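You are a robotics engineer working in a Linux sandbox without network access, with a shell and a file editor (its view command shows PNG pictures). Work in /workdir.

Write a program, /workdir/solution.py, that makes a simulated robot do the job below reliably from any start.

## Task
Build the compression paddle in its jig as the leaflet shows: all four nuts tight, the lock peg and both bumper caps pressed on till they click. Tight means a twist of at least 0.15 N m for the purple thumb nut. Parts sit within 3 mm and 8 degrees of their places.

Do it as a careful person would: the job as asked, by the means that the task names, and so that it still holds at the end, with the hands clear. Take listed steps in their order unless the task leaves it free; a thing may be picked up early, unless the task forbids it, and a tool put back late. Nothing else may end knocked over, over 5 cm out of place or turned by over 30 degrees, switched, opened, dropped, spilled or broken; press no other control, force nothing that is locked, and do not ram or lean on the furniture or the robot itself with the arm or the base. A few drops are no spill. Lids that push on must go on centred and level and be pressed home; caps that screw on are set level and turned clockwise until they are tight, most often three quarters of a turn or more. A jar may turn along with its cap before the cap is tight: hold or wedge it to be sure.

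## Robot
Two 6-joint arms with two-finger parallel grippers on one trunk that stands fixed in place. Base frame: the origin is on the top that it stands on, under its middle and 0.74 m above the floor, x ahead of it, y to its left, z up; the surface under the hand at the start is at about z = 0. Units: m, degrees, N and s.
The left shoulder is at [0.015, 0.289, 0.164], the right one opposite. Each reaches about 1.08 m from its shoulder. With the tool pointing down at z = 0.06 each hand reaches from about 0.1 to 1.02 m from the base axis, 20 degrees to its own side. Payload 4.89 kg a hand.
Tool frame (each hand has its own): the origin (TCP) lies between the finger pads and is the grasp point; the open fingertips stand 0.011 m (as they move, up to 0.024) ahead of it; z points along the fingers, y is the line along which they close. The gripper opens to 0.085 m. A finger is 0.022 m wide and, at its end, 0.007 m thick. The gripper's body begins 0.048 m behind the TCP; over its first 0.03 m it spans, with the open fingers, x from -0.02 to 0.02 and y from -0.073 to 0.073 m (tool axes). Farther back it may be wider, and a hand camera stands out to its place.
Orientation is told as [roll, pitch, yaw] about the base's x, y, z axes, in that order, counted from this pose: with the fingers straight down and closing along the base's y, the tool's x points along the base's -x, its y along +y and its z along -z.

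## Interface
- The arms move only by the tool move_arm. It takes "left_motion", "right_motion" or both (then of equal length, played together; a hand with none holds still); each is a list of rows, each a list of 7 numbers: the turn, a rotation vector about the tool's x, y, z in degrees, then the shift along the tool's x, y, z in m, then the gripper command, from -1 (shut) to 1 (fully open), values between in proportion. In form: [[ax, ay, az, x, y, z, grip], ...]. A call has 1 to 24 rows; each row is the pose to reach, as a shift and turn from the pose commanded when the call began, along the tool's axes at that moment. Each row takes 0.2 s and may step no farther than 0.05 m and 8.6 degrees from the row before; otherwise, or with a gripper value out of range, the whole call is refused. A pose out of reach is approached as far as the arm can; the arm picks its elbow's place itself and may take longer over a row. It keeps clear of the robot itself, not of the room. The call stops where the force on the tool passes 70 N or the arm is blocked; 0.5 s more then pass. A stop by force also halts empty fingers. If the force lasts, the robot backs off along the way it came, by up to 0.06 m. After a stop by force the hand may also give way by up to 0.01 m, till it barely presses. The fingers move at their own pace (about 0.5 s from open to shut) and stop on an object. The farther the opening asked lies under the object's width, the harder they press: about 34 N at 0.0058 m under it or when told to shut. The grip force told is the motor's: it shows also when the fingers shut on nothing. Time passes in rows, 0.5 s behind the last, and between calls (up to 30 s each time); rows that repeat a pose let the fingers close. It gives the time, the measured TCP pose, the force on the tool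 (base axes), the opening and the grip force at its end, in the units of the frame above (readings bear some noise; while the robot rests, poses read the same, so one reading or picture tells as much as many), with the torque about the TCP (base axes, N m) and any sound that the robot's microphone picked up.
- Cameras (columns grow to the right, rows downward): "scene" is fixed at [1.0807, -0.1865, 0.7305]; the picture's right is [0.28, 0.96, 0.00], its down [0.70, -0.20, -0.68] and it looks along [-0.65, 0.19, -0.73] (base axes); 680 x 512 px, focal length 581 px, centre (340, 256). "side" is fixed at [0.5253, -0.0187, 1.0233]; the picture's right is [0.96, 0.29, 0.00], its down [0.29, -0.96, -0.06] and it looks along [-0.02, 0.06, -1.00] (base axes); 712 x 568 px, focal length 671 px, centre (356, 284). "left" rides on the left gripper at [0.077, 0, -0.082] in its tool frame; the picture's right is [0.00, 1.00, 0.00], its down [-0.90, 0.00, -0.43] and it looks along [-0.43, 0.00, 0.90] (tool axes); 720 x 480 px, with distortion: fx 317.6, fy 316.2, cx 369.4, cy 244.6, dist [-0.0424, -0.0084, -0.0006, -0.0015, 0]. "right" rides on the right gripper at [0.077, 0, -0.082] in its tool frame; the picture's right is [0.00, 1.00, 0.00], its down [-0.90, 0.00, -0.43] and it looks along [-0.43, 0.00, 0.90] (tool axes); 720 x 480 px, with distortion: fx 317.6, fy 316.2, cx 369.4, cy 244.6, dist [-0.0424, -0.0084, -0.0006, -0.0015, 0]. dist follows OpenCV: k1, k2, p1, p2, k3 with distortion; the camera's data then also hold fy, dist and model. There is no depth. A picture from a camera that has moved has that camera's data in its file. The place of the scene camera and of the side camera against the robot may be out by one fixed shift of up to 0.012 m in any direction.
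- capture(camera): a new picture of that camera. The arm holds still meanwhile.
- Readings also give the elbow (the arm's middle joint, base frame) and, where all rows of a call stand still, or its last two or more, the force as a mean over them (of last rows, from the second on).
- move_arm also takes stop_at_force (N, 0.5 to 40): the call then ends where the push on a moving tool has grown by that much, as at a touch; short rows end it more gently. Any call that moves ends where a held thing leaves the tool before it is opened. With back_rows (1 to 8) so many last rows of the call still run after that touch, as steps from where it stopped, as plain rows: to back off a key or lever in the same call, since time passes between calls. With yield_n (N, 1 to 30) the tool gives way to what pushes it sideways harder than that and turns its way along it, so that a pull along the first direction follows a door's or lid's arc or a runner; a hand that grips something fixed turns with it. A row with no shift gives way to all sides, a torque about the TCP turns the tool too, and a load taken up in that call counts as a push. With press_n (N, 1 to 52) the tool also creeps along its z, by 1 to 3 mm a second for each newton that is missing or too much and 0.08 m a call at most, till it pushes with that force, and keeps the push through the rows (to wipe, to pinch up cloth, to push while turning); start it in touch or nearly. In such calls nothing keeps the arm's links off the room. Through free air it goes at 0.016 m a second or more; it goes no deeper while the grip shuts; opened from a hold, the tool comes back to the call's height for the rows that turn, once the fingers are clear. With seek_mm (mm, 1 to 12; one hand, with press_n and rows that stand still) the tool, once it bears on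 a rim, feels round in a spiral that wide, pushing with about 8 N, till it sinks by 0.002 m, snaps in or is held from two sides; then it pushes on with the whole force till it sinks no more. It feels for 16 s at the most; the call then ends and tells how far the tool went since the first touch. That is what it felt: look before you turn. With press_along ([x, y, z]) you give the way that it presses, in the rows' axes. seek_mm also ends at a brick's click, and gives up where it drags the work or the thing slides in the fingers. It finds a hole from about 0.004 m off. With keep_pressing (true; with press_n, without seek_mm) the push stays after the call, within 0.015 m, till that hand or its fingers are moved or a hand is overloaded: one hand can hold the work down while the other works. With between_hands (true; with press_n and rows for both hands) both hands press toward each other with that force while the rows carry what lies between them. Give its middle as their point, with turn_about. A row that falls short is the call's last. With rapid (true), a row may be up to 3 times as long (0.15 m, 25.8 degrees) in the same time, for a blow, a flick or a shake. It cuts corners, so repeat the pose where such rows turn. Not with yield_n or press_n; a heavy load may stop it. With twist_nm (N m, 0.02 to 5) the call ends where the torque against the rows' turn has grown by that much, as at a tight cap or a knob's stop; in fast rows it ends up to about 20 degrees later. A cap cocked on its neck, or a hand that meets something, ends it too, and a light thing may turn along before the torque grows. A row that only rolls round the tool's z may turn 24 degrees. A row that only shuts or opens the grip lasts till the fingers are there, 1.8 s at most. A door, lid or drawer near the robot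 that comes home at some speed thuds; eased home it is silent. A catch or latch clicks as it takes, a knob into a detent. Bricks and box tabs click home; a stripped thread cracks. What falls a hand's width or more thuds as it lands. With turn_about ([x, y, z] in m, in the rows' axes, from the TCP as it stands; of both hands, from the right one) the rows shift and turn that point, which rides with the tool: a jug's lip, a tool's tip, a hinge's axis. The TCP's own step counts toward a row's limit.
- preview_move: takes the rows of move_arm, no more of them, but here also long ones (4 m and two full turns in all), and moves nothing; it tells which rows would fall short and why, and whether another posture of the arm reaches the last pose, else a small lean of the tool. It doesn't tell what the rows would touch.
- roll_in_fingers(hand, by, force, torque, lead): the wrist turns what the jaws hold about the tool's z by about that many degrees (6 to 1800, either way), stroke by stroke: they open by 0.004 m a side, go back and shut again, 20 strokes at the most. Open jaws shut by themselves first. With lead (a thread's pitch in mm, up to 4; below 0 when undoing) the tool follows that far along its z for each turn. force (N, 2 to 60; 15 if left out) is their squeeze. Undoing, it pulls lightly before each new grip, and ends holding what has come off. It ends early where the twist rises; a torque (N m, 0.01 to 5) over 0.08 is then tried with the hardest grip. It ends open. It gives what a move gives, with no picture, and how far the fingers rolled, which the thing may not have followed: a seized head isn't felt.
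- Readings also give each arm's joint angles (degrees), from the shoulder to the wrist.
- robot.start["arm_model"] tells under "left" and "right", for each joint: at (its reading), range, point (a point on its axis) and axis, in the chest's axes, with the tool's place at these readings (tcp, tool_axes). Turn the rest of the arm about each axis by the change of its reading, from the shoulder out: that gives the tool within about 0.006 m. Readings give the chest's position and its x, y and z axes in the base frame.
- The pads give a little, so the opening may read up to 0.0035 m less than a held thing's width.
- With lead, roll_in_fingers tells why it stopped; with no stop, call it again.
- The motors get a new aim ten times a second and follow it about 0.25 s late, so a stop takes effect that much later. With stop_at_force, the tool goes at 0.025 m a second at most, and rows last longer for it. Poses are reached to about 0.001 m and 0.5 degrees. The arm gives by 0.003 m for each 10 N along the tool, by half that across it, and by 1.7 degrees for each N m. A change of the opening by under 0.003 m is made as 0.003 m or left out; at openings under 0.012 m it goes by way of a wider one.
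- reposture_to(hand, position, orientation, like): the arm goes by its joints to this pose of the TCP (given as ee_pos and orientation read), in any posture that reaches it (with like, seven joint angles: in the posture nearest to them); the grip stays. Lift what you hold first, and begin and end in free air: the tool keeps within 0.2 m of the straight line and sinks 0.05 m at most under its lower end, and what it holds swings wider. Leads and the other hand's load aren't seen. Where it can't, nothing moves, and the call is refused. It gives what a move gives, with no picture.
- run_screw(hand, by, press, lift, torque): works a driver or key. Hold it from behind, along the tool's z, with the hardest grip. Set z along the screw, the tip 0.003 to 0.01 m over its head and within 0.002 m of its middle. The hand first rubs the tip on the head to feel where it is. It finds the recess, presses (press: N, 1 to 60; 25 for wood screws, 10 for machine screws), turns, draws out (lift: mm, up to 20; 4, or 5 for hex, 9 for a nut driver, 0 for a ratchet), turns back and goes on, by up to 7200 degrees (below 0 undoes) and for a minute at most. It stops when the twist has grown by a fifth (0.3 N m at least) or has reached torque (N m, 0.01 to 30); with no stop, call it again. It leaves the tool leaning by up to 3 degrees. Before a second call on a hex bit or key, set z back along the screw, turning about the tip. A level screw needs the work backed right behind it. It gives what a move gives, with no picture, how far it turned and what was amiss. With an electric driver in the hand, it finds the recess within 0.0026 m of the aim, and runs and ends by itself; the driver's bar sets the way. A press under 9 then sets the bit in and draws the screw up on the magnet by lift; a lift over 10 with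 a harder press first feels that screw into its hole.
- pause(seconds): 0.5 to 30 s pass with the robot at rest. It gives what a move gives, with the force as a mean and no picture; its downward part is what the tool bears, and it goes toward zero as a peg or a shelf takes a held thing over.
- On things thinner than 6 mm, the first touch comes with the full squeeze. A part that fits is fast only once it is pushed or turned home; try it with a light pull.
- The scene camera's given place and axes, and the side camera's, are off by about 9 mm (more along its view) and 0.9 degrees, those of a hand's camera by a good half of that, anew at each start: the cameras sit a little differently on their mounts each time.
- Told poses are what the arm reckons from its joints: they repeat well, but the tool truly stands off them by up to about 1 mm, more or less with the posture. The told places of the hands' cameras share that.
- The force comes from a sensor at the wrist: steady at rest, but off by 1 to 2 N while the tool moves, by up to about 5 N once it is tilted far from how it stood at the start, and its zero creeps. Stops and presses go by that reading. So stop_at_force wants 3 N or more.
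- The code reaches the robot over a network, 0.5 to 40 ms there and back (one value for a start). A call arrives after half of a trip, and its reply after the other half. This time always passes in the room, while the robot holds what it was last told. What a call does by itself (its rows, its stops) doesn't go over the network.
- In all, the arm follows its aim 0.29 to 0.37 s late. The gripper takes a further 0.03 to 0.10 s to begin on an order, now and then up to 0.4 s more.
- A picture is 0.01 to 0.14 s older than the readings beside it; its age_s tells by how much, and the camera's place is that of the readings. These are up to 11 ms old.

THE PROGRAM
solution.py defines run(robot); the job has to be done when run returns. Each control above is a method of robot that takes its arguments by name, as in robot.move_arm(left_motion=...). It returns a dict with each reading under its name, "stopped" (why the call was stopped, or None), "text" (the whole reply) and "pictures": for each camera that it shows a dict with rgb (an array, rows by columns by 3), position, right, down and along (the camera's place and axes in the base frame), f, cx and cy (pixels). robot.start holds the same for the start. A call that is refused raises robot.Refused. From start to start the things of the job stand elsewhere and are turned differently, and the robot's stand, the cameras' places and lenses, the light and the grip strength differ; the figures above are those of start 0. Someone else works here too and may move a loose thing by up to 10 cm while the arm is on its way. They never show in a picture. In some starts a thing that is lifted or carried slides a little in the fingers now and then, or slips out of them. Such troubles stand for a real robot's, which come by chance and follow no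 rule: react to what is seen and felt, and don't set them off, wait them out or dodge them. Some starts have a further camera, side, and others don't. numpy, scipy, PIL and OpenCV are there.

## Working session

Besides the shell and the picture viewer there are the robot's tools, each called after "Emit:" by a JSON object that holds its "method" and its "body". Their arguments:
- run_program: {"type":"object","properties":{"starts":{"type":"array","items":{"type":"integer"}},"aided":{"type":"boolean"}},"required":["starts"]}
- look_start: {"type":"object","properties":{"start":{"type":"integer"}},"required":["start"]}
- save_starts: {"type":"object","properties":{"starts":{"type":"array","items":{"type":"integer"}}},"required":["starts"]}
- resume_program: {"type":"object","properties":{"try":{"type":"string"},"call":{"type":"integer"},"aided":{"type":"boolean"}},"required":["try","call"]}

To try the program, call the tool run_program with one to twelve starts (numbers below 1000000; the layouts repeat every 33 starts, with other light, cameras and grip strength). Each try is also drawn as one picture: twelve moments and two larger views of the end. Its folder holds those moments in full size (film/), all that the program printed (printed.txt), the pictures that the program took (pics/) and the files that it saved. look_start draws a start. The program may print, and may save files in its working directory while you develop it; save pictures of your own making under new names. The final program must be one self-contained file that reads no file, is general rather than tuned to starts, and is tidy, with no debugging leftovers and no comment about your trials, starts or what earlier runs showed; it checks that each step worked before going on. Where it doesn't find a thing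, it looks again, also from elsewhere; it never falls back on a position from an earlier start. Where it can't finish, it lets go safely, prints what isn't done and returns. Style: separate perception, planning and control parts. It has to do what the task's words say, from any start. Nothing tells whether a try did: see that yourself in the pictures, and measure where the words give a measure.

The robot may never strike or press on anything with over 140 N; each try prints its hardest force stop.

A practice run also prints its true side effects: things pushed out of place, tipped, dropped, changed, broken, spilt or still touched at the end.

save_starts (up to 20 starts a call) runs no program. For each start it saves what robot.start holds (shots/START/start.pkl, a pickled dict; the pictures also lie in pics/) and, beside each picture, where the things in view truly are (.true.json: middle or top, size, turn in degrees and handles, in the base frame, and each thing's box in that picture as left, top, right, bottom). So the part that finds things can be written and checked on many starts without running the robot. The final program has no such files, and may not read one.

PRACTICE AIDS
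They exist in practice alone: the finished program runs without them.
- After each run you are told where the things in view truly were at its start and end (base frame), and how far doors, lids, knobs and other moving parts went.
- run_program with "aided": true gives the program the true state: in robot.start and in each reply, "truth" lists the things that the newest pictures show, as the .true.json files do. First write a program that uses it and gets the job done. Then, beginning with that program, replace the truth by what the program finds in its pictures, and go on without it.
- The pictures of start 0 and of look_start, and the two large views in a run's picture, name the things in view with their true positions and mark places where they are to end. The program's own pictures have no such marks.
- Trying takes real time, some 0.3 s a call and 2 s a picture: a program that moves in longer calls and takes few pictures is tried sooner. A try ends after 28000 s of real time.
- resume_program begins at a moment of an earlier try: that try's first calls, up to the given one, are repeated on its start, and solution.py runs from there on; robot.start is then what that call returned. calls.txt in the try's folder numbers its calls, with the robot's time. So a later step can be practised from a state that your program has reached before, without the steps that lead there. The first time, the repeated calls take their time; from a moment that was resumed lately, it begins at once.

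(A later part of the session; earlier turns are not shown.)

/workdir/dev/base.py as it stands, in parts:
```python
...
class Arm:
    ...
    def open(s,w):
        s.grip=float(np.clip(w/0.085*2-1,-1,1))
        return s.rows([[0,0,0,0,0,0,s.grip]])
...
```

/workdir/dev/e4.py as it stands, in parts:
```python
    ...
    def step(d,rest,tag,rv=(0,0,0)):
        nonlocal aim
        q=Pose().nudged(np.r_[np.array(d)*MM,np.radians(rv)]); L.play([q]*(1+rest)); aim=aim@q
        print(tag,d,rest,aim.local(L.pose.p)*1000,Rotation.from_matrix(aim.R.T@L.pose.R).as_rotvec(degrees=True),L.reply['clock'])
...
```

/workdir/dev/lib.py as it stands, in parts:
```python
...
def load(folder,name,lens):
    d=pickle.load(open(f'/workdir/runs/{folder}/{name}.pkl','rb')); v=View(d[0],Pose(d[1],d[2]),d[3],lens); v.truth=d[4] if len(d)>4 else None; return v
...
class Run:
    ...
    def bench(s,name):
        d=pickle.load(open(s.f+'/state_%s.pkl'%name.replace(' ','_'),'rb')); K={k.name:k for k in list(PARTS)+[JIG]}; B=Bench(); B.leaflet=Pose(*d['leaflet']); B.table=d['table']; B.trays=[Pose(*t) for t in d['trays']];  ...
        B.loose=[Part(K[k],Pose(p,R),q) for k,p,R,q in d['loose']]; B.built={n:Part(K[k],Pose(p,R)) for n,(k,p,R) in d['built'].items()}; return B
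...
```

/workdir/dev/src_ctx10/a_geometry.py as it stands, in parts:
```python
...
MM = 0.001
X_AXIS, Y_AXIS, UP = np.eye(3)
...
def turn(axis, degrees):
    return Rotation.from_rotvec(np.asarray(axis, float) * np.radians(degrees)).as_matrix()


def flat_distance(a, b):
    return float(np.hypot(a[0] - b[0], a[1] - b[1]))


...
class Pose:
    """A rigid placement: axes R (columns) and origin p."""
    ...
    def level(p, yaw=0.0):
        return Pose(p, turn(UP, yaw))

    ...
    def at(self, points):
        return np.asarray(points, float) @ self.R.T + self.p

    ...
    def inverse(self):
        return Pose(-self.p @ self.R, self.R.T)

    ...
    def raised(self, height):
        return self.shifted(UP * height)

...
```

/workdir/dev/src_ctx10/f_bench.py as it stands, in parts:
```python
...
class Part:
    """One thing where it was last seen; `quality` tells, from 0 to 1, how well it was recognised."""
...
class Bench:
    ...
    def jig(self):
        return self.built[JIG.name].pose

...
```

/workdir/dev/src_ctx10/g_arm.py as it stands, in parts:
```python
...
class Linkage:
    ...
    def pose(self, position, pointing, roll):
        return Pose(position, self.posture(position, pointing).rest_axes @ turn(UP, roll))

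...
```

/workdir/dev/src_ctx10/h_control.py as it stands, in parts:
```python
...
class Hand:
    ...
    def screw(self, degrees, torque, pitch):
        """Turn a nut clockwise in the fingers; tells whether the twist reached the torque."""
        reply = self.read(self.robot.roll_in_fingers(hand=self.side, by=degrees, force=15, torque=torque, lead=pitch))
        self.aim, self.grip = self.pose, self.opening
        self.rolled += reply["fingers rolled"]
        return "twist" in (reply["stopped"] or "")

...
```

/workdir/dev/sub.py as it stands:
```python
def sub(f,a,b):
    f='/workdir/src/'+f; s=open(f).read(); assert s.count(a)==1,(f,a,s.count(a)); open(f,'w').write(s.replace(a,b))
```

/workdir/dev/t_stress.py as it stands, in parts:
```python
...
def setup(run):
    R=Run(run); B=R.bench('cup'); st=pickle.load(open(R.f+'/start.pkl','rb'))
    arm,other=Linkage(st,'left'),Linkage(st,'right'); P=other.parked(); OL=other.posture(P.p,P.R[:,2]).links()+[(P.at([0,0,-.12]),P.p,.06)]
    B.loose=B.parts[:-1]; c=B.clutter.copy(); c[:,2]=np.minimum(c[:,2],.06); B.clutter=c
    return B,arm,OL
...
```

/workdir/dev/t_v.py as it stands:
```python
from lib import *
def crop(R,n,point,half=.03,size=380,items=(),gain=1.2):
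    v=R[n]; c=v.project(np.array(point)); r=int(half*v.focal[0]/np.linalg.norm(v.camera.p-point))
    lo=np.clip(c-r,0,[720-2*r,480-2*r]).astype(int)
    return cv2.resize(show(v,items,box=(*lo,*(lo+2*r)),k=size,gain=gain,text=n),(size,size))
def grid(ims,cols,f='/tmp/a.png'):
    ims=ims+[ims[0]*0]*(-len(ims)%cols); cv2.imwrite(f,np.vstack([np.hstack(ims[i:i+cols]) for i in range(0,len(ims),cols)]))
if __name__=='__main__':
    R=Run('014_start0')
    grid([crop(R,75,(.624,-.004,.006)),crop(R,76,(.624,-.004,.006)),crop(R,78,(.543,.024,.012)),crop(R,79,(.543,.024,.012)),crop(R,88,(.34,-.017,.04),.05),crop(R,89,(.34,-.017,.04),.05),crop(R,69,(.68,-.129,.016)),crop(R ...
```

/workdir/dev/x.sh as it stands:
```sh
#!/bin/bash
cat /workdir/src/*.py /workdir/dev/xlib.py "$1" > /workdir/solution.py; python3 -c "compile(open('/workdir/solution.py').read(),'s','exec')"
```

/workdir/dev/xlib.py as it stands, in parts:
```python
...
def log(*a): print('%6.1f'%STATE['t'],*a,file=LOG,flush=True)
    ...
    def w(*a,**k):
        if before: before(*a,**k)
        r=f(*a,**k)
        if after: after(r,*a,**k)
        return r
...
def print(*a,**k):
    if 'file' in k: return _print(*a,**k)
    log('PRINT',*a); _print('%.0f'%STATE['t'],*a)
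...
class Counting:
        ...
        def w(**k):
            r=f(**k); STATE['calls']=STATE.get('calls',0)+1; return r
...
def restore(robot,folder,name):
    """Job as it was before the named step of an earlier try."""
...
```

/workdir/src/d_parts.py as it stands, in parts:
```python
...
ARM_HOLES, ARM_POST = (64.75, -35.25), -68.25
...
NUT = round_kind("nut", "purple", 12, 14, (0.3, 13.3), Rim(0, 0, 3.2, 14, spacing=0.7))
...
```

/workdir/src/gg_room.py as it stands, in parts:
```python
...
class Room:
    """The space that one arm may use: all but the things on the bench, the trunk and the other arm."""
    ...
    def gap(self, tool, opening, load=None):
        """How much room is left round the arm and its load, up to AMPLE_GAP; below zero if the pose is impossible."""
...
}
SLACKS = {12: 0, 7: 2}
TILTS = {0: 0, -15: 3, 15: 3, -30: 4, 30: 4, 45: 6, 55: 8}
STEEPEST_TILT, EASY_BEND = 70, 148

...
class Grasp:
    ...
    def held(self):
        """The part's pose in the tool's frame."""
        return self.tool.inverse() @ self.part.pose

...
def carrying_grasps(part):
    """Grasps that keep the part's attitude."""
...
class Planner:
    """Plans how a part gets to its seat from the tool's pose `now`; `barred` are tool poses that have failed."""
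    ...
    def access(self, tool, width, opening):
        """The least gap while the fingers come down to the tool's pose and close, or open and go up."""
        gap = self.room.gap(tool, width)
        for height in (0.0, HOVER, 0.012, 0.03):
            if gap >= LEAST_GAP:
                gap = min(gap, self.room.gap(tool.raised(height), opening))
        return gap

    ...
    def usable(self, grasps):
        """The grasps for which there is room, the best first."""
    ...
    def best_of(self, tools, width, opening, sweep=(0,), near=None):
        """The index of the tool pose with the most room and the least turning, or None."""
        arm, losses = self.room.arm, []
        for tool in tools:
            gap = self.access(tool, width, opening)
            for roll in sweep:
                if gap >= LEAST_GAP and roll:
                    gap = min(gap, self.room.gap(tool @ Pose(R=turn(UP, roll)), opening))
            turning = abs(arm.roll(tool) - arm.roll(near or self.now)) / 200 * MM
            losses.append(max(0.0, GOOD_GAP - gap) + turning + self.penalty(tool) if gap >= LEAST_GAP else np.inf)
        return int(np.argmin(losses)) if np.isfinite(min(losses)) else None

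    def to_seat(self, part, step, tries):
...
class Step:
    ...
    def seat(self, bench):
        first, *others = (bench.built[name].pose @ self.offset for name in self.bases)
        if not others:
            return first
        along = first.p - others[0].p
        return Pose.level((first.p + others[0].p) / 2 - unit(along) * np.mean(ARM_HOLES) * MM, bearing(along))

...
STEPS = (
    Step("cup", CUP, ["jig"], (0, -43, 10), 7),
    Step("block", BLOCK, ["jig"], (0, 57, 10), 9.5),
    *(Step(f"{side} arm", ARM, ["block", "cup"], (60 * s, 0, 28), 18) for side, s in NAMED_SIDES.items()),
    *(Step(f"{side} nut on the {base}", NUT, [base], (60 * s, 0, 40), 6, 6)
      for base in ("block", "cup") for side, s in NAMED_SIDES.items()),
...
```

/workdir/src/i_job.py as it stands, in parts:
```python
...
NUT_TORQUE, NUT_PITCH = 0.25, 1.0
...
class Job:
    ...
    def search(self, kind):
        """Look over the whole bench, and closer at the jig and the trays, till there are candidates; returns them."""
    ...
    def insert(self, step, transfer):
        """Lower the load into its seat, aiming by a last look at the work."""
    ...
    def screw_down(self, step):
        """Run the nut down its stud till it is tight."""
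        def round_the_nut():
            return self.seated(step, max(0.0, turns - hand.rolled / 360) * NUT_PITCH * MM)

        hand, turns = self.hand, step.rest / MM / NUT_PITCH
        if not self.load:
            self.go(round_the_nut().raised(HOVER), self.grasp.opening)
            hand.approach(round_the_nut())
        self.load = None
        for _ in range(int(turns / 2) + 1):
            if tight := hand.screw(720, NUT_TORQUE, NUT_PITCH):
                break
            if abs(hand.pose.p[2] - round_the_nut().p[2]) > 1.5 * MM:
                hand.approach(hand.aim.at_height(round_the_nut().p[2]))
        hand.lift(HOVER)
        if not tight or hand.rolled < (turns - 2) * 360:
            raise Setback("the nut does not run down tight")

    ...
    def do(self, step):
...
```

```bash
cd /workdir/dev && cat > t_nut.py <<'E'
from t_stress import *
for run in ('049_start3010','049_start3015','049_start3005','049_start3022'):
    R=Run(run); _,arm,OL=setup(run); step=STEPS[7]; B=R.bench(step.name); part=[p for p in B.loose if p.kind is NUT][0]
    room=Room(arm,B,OL,part); now=arm.pose(B.jig.p+UP*.14,-UP,0); P=Planner(room,now,[])
    g=next(P.usable([g for g in carrying_grasps(part) if g.plain]),None)
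    post=B.built['right arm'].pose.at([ARM_POST*MM,0,0]); seat=step.seat(B)
    tool=arm.pose((seat@g.held.inverse()).p,-UP,0) if g else None
    print(run,'grasp',bool(g),'post-stud %.1f mm'%(flat_distance(post,seat.p)*1000),*(['open %d: %.1f'%(o,1000*min(room.gap(tool@Pose(R=turn(UP,r)),o*MM) for r in range(-120,121,5))) for o in (36,32)] if g else []),'plan',bool(P.to_seat(part,step,30)))
E
python3 t_nut.py; echo OLD; SRC=/workdir/dev/src_ctx10 python3 t_nut.py
```

```text
049_start3010 grasp False post-stud 31.8 mm plan False
049_start3015 grasp False post-stud 31.9 mm plan False
049_start3005 grasp False post-stud 32.2 mm plan False
049_start3022 grasp False post-stud 31.8 mm plan False
OLD
049_start3010 grasp False post-stud 32.3 mm plan False
049_start3015 grasp False post-stud 32.4 mm plan False
049_start3005 grasp False post-stud 32.7 mm plan False
049_start3022 grasp False post-stud 32.3 mm plan False
```

```bash
cd /workdir/dev && cat > t_nut.py <<'E'
from t_stress import *
for run in ('049_start3010','049_start3015','049_start3005','049_start3022'):
    R=Run(run); _,arm,OL=setup(run); step=STEPS[7]; B=R.bench(step.name); nuts=[p for p in B.loose if p.kind is NUT]; part=max(nuts,key=lambda p:p.quality)
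    room=Room(arm,B,OL,part); now=arm.pose(B.jig.p+UP*.14,-UP,0); P=Planner(room,now,[])
    gs=[g for g in carrying_grasps(part) if g.plain]; g=gs[0]
    post=B.built['right arm'].pose.at([ARM_POST*MM,0,0]); seat=step.seat(B)
    tool=arm.pose((seat@g.held.inverse()).p,-UP,0)
    print(run,len(nuts),part.centre*1000,'flipped',arm.flipped,'usable',len(list(P.usable(gs))),'post-stud %.1f mm'%(flat_distance(post,seat.p)*1000),*(['open %d: %.1f'%(o,1000*min(room.gap(tool@Pose(R=turn(UP,r)),o*MM) for r in range(-120,121,5))) for o in (36,32)]),'plan',bool(P.to_seat(part,step,30)))
E
python3 t_nut.py; echo OLD; SRC=/workdir/dev/src_ctx10 python3 t_nut.py
```

```text
049_start3010 1 [246.61 279.28  11.  ] flipped False usable 0 post-stud 31.8 mm open 36: 0.7 open 32: 2.4 plan False
049_start3015 1 [139.12 211.38  11.  ] flipped False usable 0 post-stud 31.9 mm open 36: 0.6 open 32: 2.5 plan False
049_start3005 1 [271.54 260.48   7.  ] flipped False usable 0 post-stud 32.2 mm open 36: 1.1 open 32: 2.8 plan False
049_start3022 1 [276.02 259.67   7.  ] flipped False usable 0 post-stud 31.8 mm open 36: 0.6 open 32: 2.5 plan False
OLD
049_start3010 1 [246.61 279.28  11.  ] flipped False usable 0 post-stud 32.3 mm open 36: 1.2 open 32: 2.9 plan False
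049_start3015 1 [139.12 211.38  11.  ] flipped False usable 0 post-stud 32.4 mm open 36: 1.1 open 32: 3.0 plan False
049_start3005 1 [271.54 260.48   7.  ] flipped False usable 0 post-stud 32.7 mm open 36: 1.6 open 32: 3.3 plan False
049_start3022 1 [276.02 259.67   7.  ] flipped False usable 0 post-stud 32.3 mm open 36: 1.1 open 32: 3.0 plan False
```

```bash
cd /workdir/dev && cat > /tmp/ed.py <<'E'
import sys; sys.path.insert(0,'/workdir/dev')
from sub import sub
sub('gg_room.py','''                    gap = min(gap, self.room.gap(tool @ Pose(R=turn(UP, roll)), opening))
''','''                    gap = min(gap, self.room.gap(tool @ Pose(R=turn(UP, roll)), width + ROLLING_SLACK))
''')
sub('gg_room.py','''SLACKS = {12: 0, 7: 2}
''','''SLACKS = {12: 0, 7: 2}
ROLLING_SLACK = 8 * MM  # the fingers open this much between the strokes that turn a nut
''')
E
python3 /tmp/ed.py
cat > t_seat.py <<'E'
from t_stress import *
import collections
G=collections.defaultdict(list); rng=np.random.default_rng(int(sys.argv[1]))
runs=sorted(f.split('/')[-2] for f in glob.glob('/workdir/runs/0[2-4][2459]_start*/state_right_cap.pkl'))[int(sys.argv[1])::2]
for run in runs:
    if not os.path.exists('/workdir/runs/%s/start.pkl'%run) or not os.path.exists('/workdir/runs/%s/state_cup.pkl'%run): continue
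    R=Run(run); B0,arm,OL=setup(run); arm.flipped=False
    for step in STEPS:
        B=R.bench(step.name); B.clutter=B0.clutter; B.loose=[]
        room=Room(arm,B,OL); P=Planner(room,arm.pose(B.jig.p+UP*.14,-UP,0),[]); kind=step.kind
        part=Part(kind,Pose.level((.4,.1,0),0 if not kind.radius else rng.uniform(0,15))); gs=[g for g in carrying_grasps(part) if g.plain and g.opening==max(x.opening for x in carrying_grasps(part)[:4])]
        g=gs[0]; best=-1
        for g in (gs[:1] if kind.radius else gs[:2]):
          for yaw in step.turns:
            tool=step.seat(B)@Pose(R=turn(UP,yaw))@g.held.inverse(); gap=P.access(tool,g.width,g.opening)
            if gap>best:
                for r in step.sweep: gap=min(gap,room.gap(tool@Pose(R=turn(UP,r)),g.width+ROLLING_SLACK)) if r else gap
            best=max(best,gap)
        G[step.name].append((round(best*1000,1),run[4:]))
for n,v in G.items(): print('%-24s'%n,len(v),sorted(v)[:4])
E
(timeout 550 python3 t_seat.py 0 > /tmp/a0.txt 2>&1 & timeout 550 python3 t_seat.py 1 > /tmp/a1.txt 2>&1; wait); cat /tmp/a0.txt /tmp/a1.txt | cut -c1-170
```

```text
cup                      27 [(7.0, 'start10'), (7.0, 'start100'), (7.0, 'start1023'), (7.0, 'start1026')]
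block                    27 [(11.2, 'start10'), (11.2, 'start100'), (11.2, 'start1026'), (11.2, 'start1029')]
left arm                 27 [(4.7, 'start1037'), (4.9, 'start1023'), (4.9, 'start112'), (5.0, 'start1032')]
right arm                27 [(4.8, 'start100'), (4.9, 'start15'), (5.2, 'start1026'), (5.2, 'start17')]
left nut on the block    27 [(3.0, 'start10'), (3.0, 'start1026'), (3.0, 'start1032'), (3.0, 'start1037')]
right nut on the block   27 [(3.0, 'start10'), (3.0, 'start1032'), (3.0, 'start121'), (3.0, 'start15')]
left nut on the cup      27 [(3.0, 'start10'), (3.0, 'start1026'), (3.0, 'start1029'), (3.0, 'start1032')]
right nut on the cup     27 [(2.7, 'start2'), (3.0, 'start10'), (3.0, 'start1023'), (3.0, 'start1026')]
yellow pin               27 [(3.0, 'start10'), (3.0, 'start100'), (3.0, 'start1023'), (3.0, 'start1026')]
red pin                  27 [(3.0, 'start10'), (3.0, 'start100'), (3.0, 'start1023'), (3.0, 'start1026')]
lock peg                 27 [(10.4, 'start1026'), (10.4, 'start121'), (10.4, 'start3011'), (10.4, 'start32')]
left cap                 27 [(3.0, 'start10'), (3.0, 'start100'), (3.0, 'start1023'), (3.0, 'start1026')]
right cap                27 [(3.0, 'start10'), (3.0, 'start100'), (3.0, 'start1023'), (3.0, 'start1026')]
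cup                      27 [(7.0, 'start1000'), (7.0, 'start1025'), (7.0, 'start1028'), (7.0, 'start103')]
block                    27 [(11.2, 'start1000'), (11.2, 'start1025'), (11.2, 'start1028'), (11.2, 'start1034')]
left arm                 27 [(4.9, 'start1025'), (4.9, 'start106'), (4.9, 'start108'), (4.9, 'start8')]
right arm                27 [(4.9, 'start31'), (5.0, 'start1034'), (5.0, 'start117'), (5.1, 'start11')]
left nut on the block    27 [(3.0, 'start1000'), (3.0, 'start1025'), (3.0, 'start1031'), (3.0, 'start1038')]
right nut on the block   27 [(3.0, 'start1000'), (3.0, 'start1025'), (3.0, 'start1028'), (3.0, 'start1031')]
left nut on the cup      27 [(3.0, 'start1028'), (3.0, 'start108'), (3.0, 'start117'), (3.0, 'start120')]
right nut on the cup     27 [(2.7, 'start3013'), (2.9, 'start1028'), (3.0, 'start1000'), (3.0, 'start1025')]
yellow pin               27 [(3.0, 'start1000'), (3.0, 'start1025'), (3.0, 'start1028'), (3.0, 'start103')]
red pin                  27 [(3.0, 'start1000'), (3.0, 'start1025'), (3.0, 'start1028'), (3.0, 'start103')]
lock peg                 27 [(10.4, 'start1028'), (10.4, 'start117'), (10.4, 'start122'), (10.4, 'start16')]
left cap                 27 [(3.0, 'start1000'), (3.0, 'start1025'), (3.0, 'start1028'), (3.0, 'start103')]
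right cap                27 [(3.0, 'start1000'), (3.0, 'start1025'), (3.0, 'start1028'), (3.0, 'start103')]
```

```bash
cd /workdir && show(){ echo "== $1 $2"; awk -v a="STEP $2" 'index($0,a){f=1} f&&/PRINT/{print; exit} f' runs/049_start$1/log.txt | grep -vE " look [0-9]+|refit|sharpen" | cut -c1-170; }; show 3015 block; show 3019 block; show 3018 "right arm"; show 3022 "right arm"; show 3007 block
```

```text
== 3015 block
  90.6 STEP block loose 12 call 43
  93.1   recognised block [ 476.4 -288.    18. ] t0 q0.87 | true-est [-0.4  1. ] z0.0 tilt 0
  99.9   recognised block [ 476. -288.   18.] t0 q0.93 | true-est [0. 1.] z0.0 tilt 0
  99.9  pick block [ 476.1 -288.    18. ] t0 q0.93 | true-est [-0.1  1. ] z0.0 tilt 0 yaw313 tilt0 h10.0 s0.0 open52 tip0 roll-4
 110.6  held w40.0 g29
 113.9   jig share 1.00 n137 in tool [-0.8  0.7  4.9] tilt 0
 117.3    ~ left [ 367.4 -126.    47.9] F [-0.2  0.2 -1.8] M [-1. -6.  3.] w40.0 g29 stopped in row 6 (left hand): TOUCH
 117.3   lowered, off goal [ 0.1 -0.1  5.4] F [-0.2  0.2 -1.8]
 119.3   jig share 1.00 n140 in tool [-0.   0.9  5.4] tilt 0
 122.9    ~ left [ 367.3 -126.    47.7] F [-0.1 -0.1 -1.4] M [3. 0. 3.] w40.0 g28 stopped in row 7 (left hand): TOUCH
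 122.9   lowered, off goal [ 0.  -0.1  5.2] F [-0.1 -0.1 -1.4]
 125.2   jig share 0.99 n136 in tool [-0.2  1.   5.1] tilt 1
 128.8    ~ left [ 367.3 -126.1   47.5] F [-0.3 -0.1 -1.7] M [ 6. -9.  1.] w40.0 g29 stopped in row 8 (left hand): TOUCH
 128.8   lowered, off goal [-0.  -0.2  5. ] F [-0.3 -0.1 -1.7]
 129.8 PRINT block: the part does not go in
== 3019 block
  96.4 STEP block loose 12 call 44
  99.1   recognised block [ 491.9 -257.8   18. ] t0 q0.85 | true-est [ 0.1 -0.2] z0.0 tilt 0
 105.1   recognised block [ 491.7 -258.    18. ] t0 q0.95 | true-est [0.3 0. ] z0.0 tilt 0
 105.1  pick block [ 491.8 -257.9   18. ] t0 q0.95 | true-est [ 0.2 -0.1] z-0.0 tilt 0 yaw324 tilt0 h10.0 s0.0 open52 tip0 roll-12
 116.0  held w40.0 g37
 118.9   jig share 1.00 n116 in tool [-0.1  0.4  6. ] tilt 0
 122.4    ~ left [313.3 -26.4  48.2] F [ 0.  -0.4 -2.4] M [ 8.  1. -2.] w40.0 g37 stopped in row 7 (left hand): TOUCH
 122.4   lowered, off goal [ 0.1 -0.4  5.7] F [ 0.  -0.4 -2.4]
 124.8   jig share 0.88 n130 in tool [ 0.5 -0.3  6.1] tilt 0
 128.3    ~ left [313.5 -25.6  48.3] F [ 0.6 -0.7 -1.9] M [11. 11.  0.] w40.0 g38 stopped in row 7 (left hand): TOUCH
 128.3   lowered, off goal [0.3 0.3 5.8] F [ 0.6 -0.7 -1.9]
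 130.4   jig share 1.00 n143 in tool [-0.3 -0.4  5.9] tilt 0
 134.0    ~ left [313.2 -25.9  48.1] F [-0.2 -1.  -2.1] M [15. -2.  0.] w40.0 g37 stopped in row 7 (left hand): TOUCH
 134.0   lowered, off goal [0.1 0.  5.6] F [-0.2 -1.  -2.1]
 135.0 PRINT block: the part does not go in
== 3018 right arm
 158.5 STEP right arm loose 10 call 79
 160.9   recognised side arm [ 550.  -192.9   10. ] t0 q0.93 | true-est [-1.  -0.1] z0.0 tilt 0
 167.7   recognised side arm [ 549.4 -193.    10. ] t0 q0.94 | true-est [-0.4  0. ] z0.0 tilt 0
 167.7  pick side arm [ 549.7 -192.9   10. ] t0 q0.94 | true-est [-0.7 -0.1] z0.0 tilt 0 yaw-45 tilt0 h2.5 s0.0 open30 tip0 roll3
 176.6  held w18.1 g26
 181.6   jig share 0.97 n127 in tool [ 0.1 -0.7  3.1] tilt 1
 186.4    ~ left [323.  -27.6  67.7] F [-0.4 -1.2  1.2] M [15. -8.  2.] w18.1 g26 stopped in row 13 (left hand): TOUCH
 186.4   lowered, off goal [ 0.4 -0.1  3.2] F [-0.4 -1.2  1.2]
 188.6   jig share 0.98 n130 in tool [-0.1 -0.1  3.9] tilt 0
 193.3    ~ left [322.5 -27.3  67.6] F [ 0.2 -0.8  1.2] M [10. -6. -1.] w18.1 g26 stopped in row 13 (left hand): TOUCH
 193.3   lowered, off goal [-0.2  0.3  3.1] F [ 0.2 -0.8  1.2]
 195.5   jig share 0.98 n128 in tool [ 0.2 -0.2  3.5] tilt 1
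 200.4    ~ left [323.2 -27.9  67.7] F [-0.1 -1.3  1.2] M [19. -1. -1.] w18.1 g26 stopped in row 13 (left hand): TOUCH
 200.4   lowered, off goal [ 0.5 -0.3  3.2] F [-0.1 -1.3  1.2]
 201.4 PRINT right arm: the part does not go in
== 3022 right arm
 157.1 STEP right arm loose 10 call 79
 159.7   recognised side arm [ 549.4 -193.7   10. ] t0 q0.93 | true-est [-0.4  0.7] z0.0 tilt 0
 166.4   recognised side arm [ 549.2 -193.7   10. ] t0 q0.94 | true-est [-0.2  0.7] z0.0 tilt 0
 166.4  pick side arm [ 549.3 -193.7   10. ] t0 q0.94 | true-est [-0.3  0.7] z0.0 tilt 0 yaw-45 tilt0 h2.5 s0.0 open30 tip0 roll3
 174.4 PRINT right arm: the fingers missed the part
== 3007 block
  93.6 STEP block loose 12 call 43
  96.2   recognised block [ 468.  -295.3   18. ] t0 q0.85 | true-est [ 0.  -0.7] z0.0 tilt 0
 103.6   recognised block [ 467.6 -295.3   18. ] t0 q0.92 | true-est [ 0.4 -0.7] z0.0 tilt 0
 103.6  pick block [ 467.8 -295.3   18. ] t0 q0.92 | true-est [ 0.2 -0.7] z0.0 tilt 0 yaw315 tilt0 h10.0 s0.0 open52 tip0 roll-6
 113.5    ~ left [ 467.5 -295.3   96.1] F [ 0.1 -0.3 -0.2] M [ 3.  2. -1.] w30.8 g0 stopped in row 5 (left hand): the held thing left the tool; the commanded pose is now 
 113.5 PRINT block: the part left the fingers
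```

```bash
cd /workdir && awk '/STEP lock peg/{f=1} /STEP left cap/{exit} f' runs/049_start3021/log.txt | grep -vE " look [0-9]+|sharpen|refit (cup|left|right)" | tail -52 | cut -c1-165
```

```text
1114.9  set_down at [282.7 161.5   4. ] tilt 0
1122.5    ~ left [297.7 173.8  24.7] F [1.9 0.  0.1] M [-3. 20. -2.] w17.6 g28 stopped in row 4 (left hand): TOUCH
1122.5   lowered, off goal [ 0.3 -0.1  2. ] F [1.9 0.  0.1]
1129.3   recognised lock peg [282.9 161.9  19. ] t0 q0.82 | true-est [-0.9  0.1] z0.0 tilt 0
1132.8   recognised lock peg [282.4 161.6  19. ] t0 q0.81 | true-est [-0.4  0.4] z0.0 tilt 0
1132.8  pick lock peg [282.5 161.4  19. ] t0 q0.81 | true-est [-0.5  0.6] z0.0 tilt 0 yaw45 tilt0 h17.0 s0.0 open30 tip0 roll-71
1140.9  held w15.5 g19
1145.6   jig share 0.95 n97 in tool [-0.1  0.3 -0.1] tilt 0
1145.6   refit block d [ 0.1  0.  -0. ] 0.0 deg share 0.99 n383  true-est [-0.   0.4] z0.0 tilt 0
1148.8    ~ left [460.5  26.4  85.6] F [0.3 0.3 1.5] M [-12.  -6.   3.] w15.5 g19 stopped in row 6 (left hand): TOUCH
1148.8   lowered, off goal [ 0.5 -0.2 -0.9] F [0.3 0.3 1.5]
1157.0   lowered, off goal [-0.1  0.1 -5.5] F [0.6 0.4 0.8]
1158.4 PRINT lock peg: the part does not click
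1163.6   jig share 0.98 n377 
1163.6   refit block d [0.2 0.2 0. ] -0.0 deg share 0.97 n263  true-est [-0.2  0.2] z0.0 tilt 0
1163.6   REFIT FAILED lock peg d [-0.6 -0.2 -0. ] -0.0 deg share 0.24 n105  true-est [94.  28.4] z-48.5 tilt 94
1170.0   jig share 0.98 n378 
1170.0   refit block d [-0.   0.2  0. ] -0.0 deg share 1.00 n327  true-est [-0.1 -0. ] z0.0 tilt 0
1170.0   REFIT FAILED lock peg d [-0.2 -0.6 -0. ] -0.0 deg share 0.35 n146  true-est [94.  28.4] z-48.5 tilt 94
1182.3   lowered, off goal [-0.1  0.6 -6. ] F [1.1 0.2 0.6]
1193.8   recognised lock peg [555.5  54.8   8.9] t94 q0.89 | true-est [-1.5  0.2] z-3.0 tilt 94
1197.5   recognised lock peg [555.9  55.    8.9] t94 q0.87 | true-est [-1.9  0. ] z-3.0 tilt 94
1197.5  pick lock peg [555.9  55.    8.9] t94 q0.87 | true-est [-1.9  0. ] z-3.0 tilt 94 yaw66 tilt0 h2.0 s0.0 open30 tip0 roll-90
1205.3  held w17.6 g26
1205.3  set_down at [588.8 -76.8  13.9] tilt 94
1210.6    ~ left [582.7 -90.4  30.7] F [0.4 0.8 1.3] M [-8.  9.  4.] w17.6 g26 stopped in row 6 (left hand): TOUCH
1210.6   lowered, off goal [0.  0.1 0.7] F [0.4 0.8 1.3]
1216.7   recognised lock peg [584.8 -90.7  12.9] t94 q0.91 | true-est [-0.8 -0.3] z-1.0 tilt 94
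1221.3   recognised lock peg [584.6 -90.6  12.9] t94 q0.78 | true-est [-0.6 -0.4] z-1.0 tilt 94
1221.3  pick lock peg [584.6 -90.6  12.9] t94 q0.78 | true-est [-0.6 -0.4] z-1.0 tilt 94 yaw66 tilt-30 h1.5 s1.5 open30 tip94 roll-112
1230.0  held w18.0 g29
1230.0  set_down at [582.7 -90.5   4. ] tilt 0
1237.4    ~ left [598.3 -79.3  25. ] F [ 1.9  0.8 -0.5] M [-8. 31.  4.] w18.0 g29 stopped in row 4 (left hand): TOUCH
1237.4   lowered, off goal [ 0.1 -0.1  2.3] F [ 1.9  0.8 -0.5]
1244.0   recognised lock peg [584.  -90.2  19. ] t0 q0.80 | true-est [-1.  -0.8] z0.0 tilt 0
1247.8   recognised lock peg [583.4 -90.4  19. ] t0 q0.84 | true-est [-0.4 -0.6] z-0.0 tilt 0
1247.8  pick lock peg [583.5 -90.5  19. ] t0 q0.84 | true-est [-0.5 -0.5] z0.0 tilt 0 yaw30 tilt0 h17.0 s0.0 open30 tip0 roll-64
1255.5  held w15.5 g22
1259.0   jig share 0.98 n96 in tool [-0.1  0.1 -0.3] tilt 0
1259.0   refit block d [-0. -0. -0.] -0.0 deg share 0.99 n403  true-est [-0.1 -0. ] z0.0 tilt 0
1262.1    ~ left [460.7  26.3  86.5] F [0.2 0.  0.9] M [-5. -6.  3.] w15.5 g21 stopped in row 6 (left hand): TOUCH
1262.1   lowered, off goal [ 0.6 -0.7  0. ] F [0.2 0.  0.9]
1269.5    ~ left [460.7  27.6  99.1] F [0.8 0.4 2.1] M [-2. 13.  4.] w0.0 g30 stopped in row 6 (left hand): TOUCH
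1269.5   lowered, off goal [0.6 0.6 7.1] F [0.8 0.4 2.1]
1271.1   press 10 [461.2  27.4  98.7] F [-0.3  1.   9.8] clicks 0
1272.7   press 15 [461.5  27.   97.1] F [-0.3  1.1 14.2] clicks 0
1274.3   press 20 [461.5  26.9  96.4] F [-0.3  1.4 19.6] clicks 0
1275.9    ~ left [460.4  27.3  92.4] F [-4.7  4.4 25.9] M [ 5. 29.  3.] w0.0 g27 heard: snap
1275.9   press 25 [460.4  27.3  92.4] F [-4.7  4.4 25.9] clicks 1
1282.3   jig share 0.98 n382 
1282.3   refit block d [ 0.1 -0.4 -0. ] -0.0 deg share 0.97 n266  true-est [-0.2  0.4] z0.0 tilt 0
1282.3   refit lock peg d [ 0.7 -0.6 -0. ] 0.0 deg share 0.87 n381  true-est [-0.8 -0.4] z0.0 tilt 1
```

```bash
cd /workdir && awk '/fingers missed/{f=1} f' runs/049_start3022/log.txt | grep -vE "sharpen" | head -12 | cut -c1-165; echo; python3 - <<'E'
import pickle,numpy as np
for run,key in (('049_start3021','jig'),):
    S=pickle.load(open(f'/workdir/runs/{run}/shots.pkl','rb')); last=None
    for i,d in enumerate(S):
        for t in d['truth'] or []:
            if key in t['name']:
                c=np.array(t['centre'])
                if last is None or np.abs(c-last).max()>.0012: print(run,i,'%.0f'%d['t'],d['who'],c,t['yaw']); last=c
S=pickle.load(open('/workdir/runs/049_start3022/shots.pkl','rb'))
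for i,d in enumerate(S):
    if 155<d['t']<200: print(i,'%.0f'%d['t'],d['who'],[(t['centre'],t['yaw']) for t in d['truth'] if 'side arm' in t['name']])
E
grep -n "JIG MOVED" -B8 -A3 runs/049_start3021/log.txt | cut -c1-170 | head -40
```

```text
 174.4 PRINT right arm: the fingers missed the part
 177.8   look 29 recover/look_round/look_at
 180.8   look 30 recover/look_round/look_at
 185.3   look 31 fetch/close_in/look_at
 185.3   recognised side arm [ 606.3 -161.4   10. ] t0 q0.95 | true-est [0.7 0.4] z0.0 tilt 0
 190.6   look 32 fetch/close_in
 190.6   recognised side arm [ 606.2 -161.4   10. ] t0 q0.95 | true-est [0.8 0.4] z0.0 tilt 0
 190.6  pick side arm [ 606.2 -161.4   10. ] t0 q0.95 | true-est [0.8 0.4] z0.0 tilt 0 yaw-48 tilt0 h2.5 s0.0 open30 tip0 roll11
 199.8  held w18.0 g26
 204.7   look 33 insert
 204.7   jig share 0.99 n128 in tool [0.6 0.1 0.2] tilt 0
 204.7   refit block d [ 0. -0. -0.] -0.0 deg share 0.99 n434  true-est [-0.2  0.6] z0.0 tilt 0

049_start3021 0 8 prepare/survey [ 0.418 -0.002  0.018] -53.0
049_start3021 57 1013 secure/inspect/look_at [ 0.414 -0.006  0.018] -54.0
26 157 secure/inspect/look_at [([0.403, -0.094, 0.048], 135.0), ([0.549, -0.193, 0.014], -135.0)]
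27 160 fetch/close_in/look_at [([0.403, -0.094, 0.048], 135.0), ([0.549, -0.193, 0.014], -135.0)]
28 166 fetch/close_in [([0.403, -0.094, 0.048], 135.0), ([0.549, -0.193, 0.014], -135.0)]
29 178 recover/look_round/look_at [([0.403, -0.094, 0.048], 135.0), ([0.607, -0.161, 0.014], -138.0)]
30 181 recover/look_round/look_at [([0.403, -0.094, 0.048], 135.0), ([0.607, -0.161, 0.014], -138.0)]
31 185 fetch/close_in/look_at [([0.403, -0.094, 0.048], 135.0), ([0.607, -0.161, 0.014], -138.0)]
32 191 fetch/close_in [([0.403, -0.094, 0.048], 135.0), ([0.607, -0.161, 0.014], -138.0)]
200- 847.5   refit cup d [ 0.1  0.2 -0. ] -0.2 deg share 0.87 n100  true-est [-0.3 -0.6] z0.0 tilt 0
201- 850.6    ~ left [421.8 -76.7  82.9] F [-0.5  0.3  1.3] M [-5. -8.  3.] w23.8 g36 stopped in row 5 (left hand): TOUCH
202- 850.6   lowered, off goal [ 0.1 -0.6  0.2] F [-0.5  0.3  1.3]
203- 899.1    ~ left [421.8 -76.5  80.9] F [ 0.6  0.8 -0.3] M [-11.   6.   2.] w35.6 g0 fingers rolled: 720.0 strokes: 6
204- 949.0    ~ left [421.9 -76.9  78.3] F [0.4 1.2 0.5] M [-17.   5.   2.] w36.4 g0 fingers rolled: 720.0 strokes: 6
205-1009.5    ~ left [419.7 -77.8  75. ] F [ 2.   1.9 -1.1] M [1. 1. 1.] w54.7 g0 fingers rolled: 672.0 strokes: 7 stopped: the twist at the wrist rose to the torque aske
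206-1012.6   look 57 secure/inspect/look_at
207-1015.5   look 58 secure/inspect/look_at
208:1015.5   JIG MOVED share 0.65 n424 
209-1015.5   refit cup d [-0.2 -0.3  0. ] -0.1 deg share 0.84 n63  true-est [-0.7 -0.4] z0.0 tilt 0
210-1015.5   refit block d [ 0.1 -0.8  0. ] -0.0 deg share 0.93 n389  true-est [-0.3  0.2] z0.0 tilt 0
211-1015.5   refit left arm d [ 0.4 -0.5 -0. ] -0.1 deg share 0.96 n291  true-est [-0.9 -0.6] z0.0 tilt 0
```

```bash
cd /workdir && sed -n 205p runs/049_start3021/log.txt; cat > dev/t_roll.py <<'E'
import glob,re,numpy as np
rows=[]
for f in sorted(glob.glob('/workdir/runs/0[234][2459]_start*/log.txt')):
    step=None; calls=[]; low=None
    def flush():
        if calls: rows.append((f.split('/')[-2],step,low,list(calls)))
    for l in open(f):
        if ' STEP ' in l: flush(); step=l.split('STEP ')[1].split(' loose')[0]; calls=[]
        elif 'lowered, off goal' in l: low=[float(x) for x in re.search(r'goal \[(.*?)\]',l).group(1).split()]
        elif 'fingers rolled' in l:
            p=[float(x) for x in re.search(r'left \[(.*?)\]',l).group(1).split()]
            calls.append((float(l.split('~')[0]),p,float(re.search(r' w([\d.]+)',l).group(1)),float(re.search(r'rolled: ([\d.-]+)',l).group(1)),int(re.search(r'strokes: (\d+)',l).group(1)),'twist' in l))
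    flush()
tot=np.array([sum(c[3] for c in r[3]) for r in rows]); w=np.array([r[3][-1][2] for r in rows])
print(len(rows),'total rolled pct',np.percentile(tot,[0,1,5,25,50,75,95,99,100])); print('final w',np.percentile(w,[0,1,5,50,95,99,100]))
for r,t,x in zip(rows,tot,w):
    c=r[3]; drift=np.linalg.norm(np.array(c[-1][1][:2])-c[0][1][:2])
    if t<2150 or t>2600 or max(k[2] for k in c)>38.5 or drift>1.5: print(r[0],r[1],'low z',r[2][2],'tot',t,[(k[1][2],k[2],k[3],k[4]) for k in c],'drift %.1f'%drift)
E
python3 dev/t_roll.py
```

```text
1009.5    ~ left [419.7 -77.8  75. ] F [ 2.   1.9 -1.1] M [1. 1. 1.] w54.7 g0 fingers rolled: 672.0 strokes: 7 stopped: the twist at the wrist rose to the torque asked for
227 total rolled pct [2112.   2124.26 2160.   2161.   2168.   2169.   2195.7  2204.   2221.  ]
final w [32.9   33.056 33.9   34.4   36.4   36.5   54.7  ]
022_start10 left nut on the cup low z -0.7 tot 2125.0 [(80.5, 35.2, 720.0, 6), (78.4, 34.4, 720.0, 6), (77.0, 33.6, 685.0, 7)] drift 0.4
022_start14 left nut on the block low z -0.1 tot 2169.0 [(80.5, 35.2, 720.0, 6), (78.4, 34.8, 720.0, 6), (75.7, 34.3, 720.0, 6), (75.7, 34.3, 9.0, 2)] drift 1.6
022_start16 left nut on the cup low z -0.2 tot 2120.0 [(80.0, 34.4, 720.0, 5), (78.3, 34.4, 720.0, 5), (77.7, 33.5, 680.0, 6)] drift 0.8
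022_start2 left nut on the block low z -0.5 tot 2168.0 [(79.5, 35.1, 720.0, 6), (77.7, 34.8, 720.0, 6), (76.8, 34.5, 720.0, 6), (76.9, 34.5, 8.0, 2)] drift 1.7
022_start2 right nut on the block low z 0.3 tot 2130.0 [(80.6, 36.0, 720.0, 6), (77.6, 36.0, 720.0, 6), (75.1, 35.7, 690.0, 7)] drift 1.5
024_start112 left nut on the cup low z 0.1 tot 2160.0 [(80.8, 34.4, 720.0, 6), (79.7, 34.4, 720.0, 6), (77.8, 34.4, 720.0, 6), (78.0, 34.4, 0.0, 2)] drift 1.7
024_start112 right nut on the cup low z 0.2 tot 2125.0 [(80.5, 34.4, 720.0, 6), (78.3, 34.4, 720.0, 6), (76.3, 33.6, 685.0, 7)] drift 1.5
024_start120 right nut on the cup low z -0.9 tot 2160.0 [(79.8, 34.4, 720.0, 5), (78.7, 34.4, 720.0, 5), (76.7, 34.4, 720.0, 5), (76.8, 34.4, 0.0, 2)] drift 1.6
024_start121 left nut on the block low z 0.0 tot 2137.0 [(81.2, 34.5, 720.0, 6), (78.6, 34.5, 720.0, 6), (77.4, 33.6, 697.0, 7)] drift 1.5
025_start106 left nut on the block low z -0.1 tot 2167.0 [(80.0, 34.4, 720.0, 6), (78.0, 34.4, 720.0, 6), (76.2, 34.4, 720.0, 6), (76.3, 34.4, 7.0, 2)] drift 1.8
025_start24 left nut on the block low z 0.0 tot 2203.0 [(80.0, 35.7, 720.0, 6), (78.1, 36.1, 720.0, 6), (77.1, 36.1, 720.0, 6), (77.0, 36.5, 43.0, 2)] drift 1.8
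025_start25 left nut on the block low z 2.2 tot 2124.0 [(82.2, 34.3, 720.0, 6), (79.9, 33.9, 720.0, 6), (78.0, 33.6, 684.0, 7)] drift 0.7
025_start29 left nut on the cup low z -0.4 tot 2168.0 [(80.4, 35.3, 720.0, 6), (78.7, 35.3, 720.0, 6), (77.3, 34.4, 720.0, 6), (77.6, 34.4, 8.0, 2)] drift 1.6
025_start31 left nut on the cup low z 0.1 tot 2160.0 [(80.3, 35.3, 720.0, 6), (78.4, 35.3, 720.0, 6), (76.7, 35.3, 720.0, 6), (77.0, 34.6, 0.0, 2)] drift 2.0
035_start1023 right nut on the cup low z 0.2 tot 2168.0 [(81.3, 34.8, 720.0, 5), (79.4, 34.8, 720.0, 5), (77.5, 34.3, 720.0, 5), (77.7, 34.3, 8.0, 2)] drift 1.6
035_start1028 left nut on the block low z 0.1 tot 2161.0 [(80.6, 34.3, 720.0, 6), (79.5, 34.3, 720.0, 6), (78.7, 34.3, 720.0, 6), (76.7, 34.3, 1.0, 2)] drift 1.5
035_start1038 left nut on the cup low z -2.9 tot 2161.0 [(78.3, 33.1, 720.0, 5), (79.3, 34.5, 720.0, 5), (76.7, 34.5, 720.0, 5), (76.5, 34.5, 1.0, 2)] drift 2.1
049_start3010 left nut on the cup low z 0.3 tot 2168.0 [(81.2, 34.4, 720.0, 6), (78.7, 34.4, 720.0, 6), (77.5, 34.4, 720.0, 6), (77.6, 34.4, 8.0, 2)] drift 1.5
049_start3015 right nut on the block low z -0.4 tot 2161.0 [(80.3, 34.5, 720.0, 5), (79.3, 34.5, 720.0, 5), (77.5, 34.5, 720.0, 5), (77.8, 34.5, 1.0, 2)] drift 2.1
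049_start3021 right nut on the cup low z 0.2 tot 2112.0 [(80.9, 35.6, 720.0, 6), (78.3, 36.4, 720.0, 6), (75.0, 54.7, 672.0, 7)] drift 2.5
```

```bash
cd /workdir/dev && cat > /tmp/ed.py <<'E'
import sys; sys.path.insert(0,'/workdir/dev')
from sub import sub
sub('i_job.py','''            if tight := hand.screw(720, NUT_TORQUE, NUT_PITCH):
                break
''','''            tight = hand.screw(720, NUT_TORQUE, NUT_PITCH)
            astray = hand.opening > step.kind.width + 2 * ROLLING_SLACK  # then the fingers held more than the nut
            if tight or astray:
                break
''')
sub('i_job.py','''        if not tight or hand.rolled < (turns - 2) * 360:
''','''        if astray or not tight or hand.rolled < (turns - 2) * 360:
''')
E
python3 /tmp/ed.py; grep -n roll_in ../runs/049_start3021/calls.txt | tail -4; grep "STEP right nut on the cup" ../runs/049_start3021/log.txt
cat > e31.py <<'E'

def run(robot):
    job=restore(robot,'049_start3021','right nut on the cup'); step=job.to_do[0]; hand,bench=job.hand,job.bench
    hand.aim,hand.grip=hand.pose,hand.opening; hand.rolled=1440
    nut=[p for p in bench.loose if p.kind is NUT]; job.grasp=[g for g in carrying_grasps(nut[0]) if g.plain][0]
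    bench.loose=[p for p in bench.loose if p.kind is not NUT]
    bench.built[step.name]=Part(NUT,step.seat(bench).raised(step.rest)); job.load=Part(NUT,job.grasp.held)
    job.tool_on_seat=step.seat(bench).inverse()@Pose(step.seat(bench).p+UP*.027,hand.pose.R)
    job.do(step); log('DONE rolled',hand.rolled)
    job.load=None; job.screw_down(step); log('AGAIN rolled',hand.rolled)
E
./x.sh e31.py
```

```text
177:177 795.6 s roll_in_fingers
208:208 899.1 s roll_in_fingers
209:209 949.0 s roll_in_fingers
210:210 1009.5 s roll_in_fingers
 801.4 STEP right nut on the cup loose 8 call 182
```

Emit:
{"method": "resume_program", "body": {"try": "049_start3021", "call": 209, "aided": true}}

```text
start 3021: the program ran to its end; ended at 1032 s after 11 calls; force stops 0; side effects: none; picture: runs/050_start3021/film.png
truly, at the start (base frame, m): black paddle jig middle [0.418, -0.002, 0.018], turned -53.0 degrees; grey carrier block middle [0.505, -0.254, 0.027], turned 137.0 degrees; clear spot cup middle [0.182, 0.141, 0.027], turned -59.0 degrees; silver side arm middle [0.544, -0.191, 0.014], turned -133.0 degrees; red coding pin middle [0.664, -0.094, 0.016], turned 89.0 degrees; silver side arm middle [0.584, -0.149, 0.014], turned -133.0 degrees; yellow coding pin middle [0.516, 0.096, 0.012], turned 39.0 degrees; purple thumb nut middle [0.307, 0.137, 0.011], turned 137.0 degrees; purple thumb nut middle [0.291, 0.288, 0.011], turned 85.0 degrees; purple thumb nut middle [0.353, 0.187, 0.011], turned 137.0 degrees; purple thumb nut middle [0.229, 0.235, 0.011], turned 77.0 degrees; teal bumper cap middle [0.774, -0.225, 0.007], turned -97.0 degrees; teal bumper cap middle [0.632, -0.134, 0.011], turned 42.0 degrees; steel lock peg middle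 [0.201, 0.237, 0.013], turned -47.0 degrees; paddle arm tray middle [0.573, -0.183, 0.006], turned 137.0 degrees; paddle leaflet middle [0.208, -0.261, 0.133], turned 123.0 degrees
truly, at the end (base frame, m): black paddle jig middle [0.418, -0.002, 0.018], turned -53.0 degrees; grey carrier block middle [0.463, 0.033, 0.033], turned 128.0 degrees; clear spot cup middle [0.385, -0.029, 0.033], turned -52.0 degrees; silver side arm middle [0.45, -0.055, 0.048], turned -51.0 degrees; red coding pin middle [0.664, -0.094, 0.016], turned 89.0 degrees; silver side arm middle [0.376, 0.04, 0.048], turned -52.0 degrees; yellow coding pin middle [0.516, 0.096, 0.012], turned 39.0 degrees; purple thumb nut middle [0.426, 0.08, 0.057], turned 12.0 degrees; purple thumb nut middle [0.422, -0.077, 0.057], turned 130.0 degrees; purple thumb nut middle [0.5, -0.015, 0.057], turned 143.0 degrees; purple thumb nut middle [0.348, 0.018, 0.057], turned 37.0 degrees; teal bumper cap middle [0.774, -0.225, 0.007], turned -97.0 degrees; teal bumper cap middle [0.632, -0.134, 0.011], turned 42.0 degrees; steel lock peg middle [0.201, 0.237, 0.013], turned -47.0 degrees; paddle arm tray middle [0.573, -0.183, 0.006], turned 137.0 degrees; paddle leaflet middle [0.208, -0.261, 0.133], turned 123.0 degrees
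```

```bash
cd /workdir; cut -c1-230 runs/050_start3021/log.txt
```

```text
 950.0 STEP right nut on the cup loose 7 call 183
1006.2    ~ left [422.  -76.   75.5] F [0.8 0.9 0. ] M [-13.   9.   2.] w35.3 g0 fingers rolled: 672.0 strokes: 7 stopped: the twist at the wrist rose to the torque asked for
1009.3   look 0 secure/inspect/look_at
1012.4   look 1 secure/inspect/look_at
1012.4   jig share 0.97 n378 
1012.4   refit cup d [-0.1 -0.2 -0. ] 0.3 deg share 0.57 n43  true-est [-0.1 -0.3] z0.0 tilt 0
1012.4   refit block d [-0.  -0.3 -0. ] 0.3 deg share 0.98 n393  true-est [-0.6 -0.7] z0.0 tilt 0
1012.4   refit left arm d [ 0.1 -0.9 -0. ] 0.4 deg share 0.98 n318  true-est [-0.8  0.1] z0.0 tilt 0
1012.4   refit right arm d [ 0.6 -0.7 -0. ] 0.3 deg share 0.98 n317  true-est [-0.6 -0.5] z0.0 tilt 0
1012.4   refit right nut on the cup d [ 0.7 -0.9  0. ] 0.0 deg share 0.79 n245  true-est [-0.4  0. ] z0.0 tilt 0
1012.4 DONE rolled 2112.0
1030.4    ~ left [421.9 -76.1  77.2] F [ 1.   1.  -0.1] M [-14.  11.   3.] w34.6 g0 fingers rolled: 1.0 strokes: 2 stopped: the twist at the wrist rose to the torque asked for
1032.0 AGAIN rolled 2113.0
```

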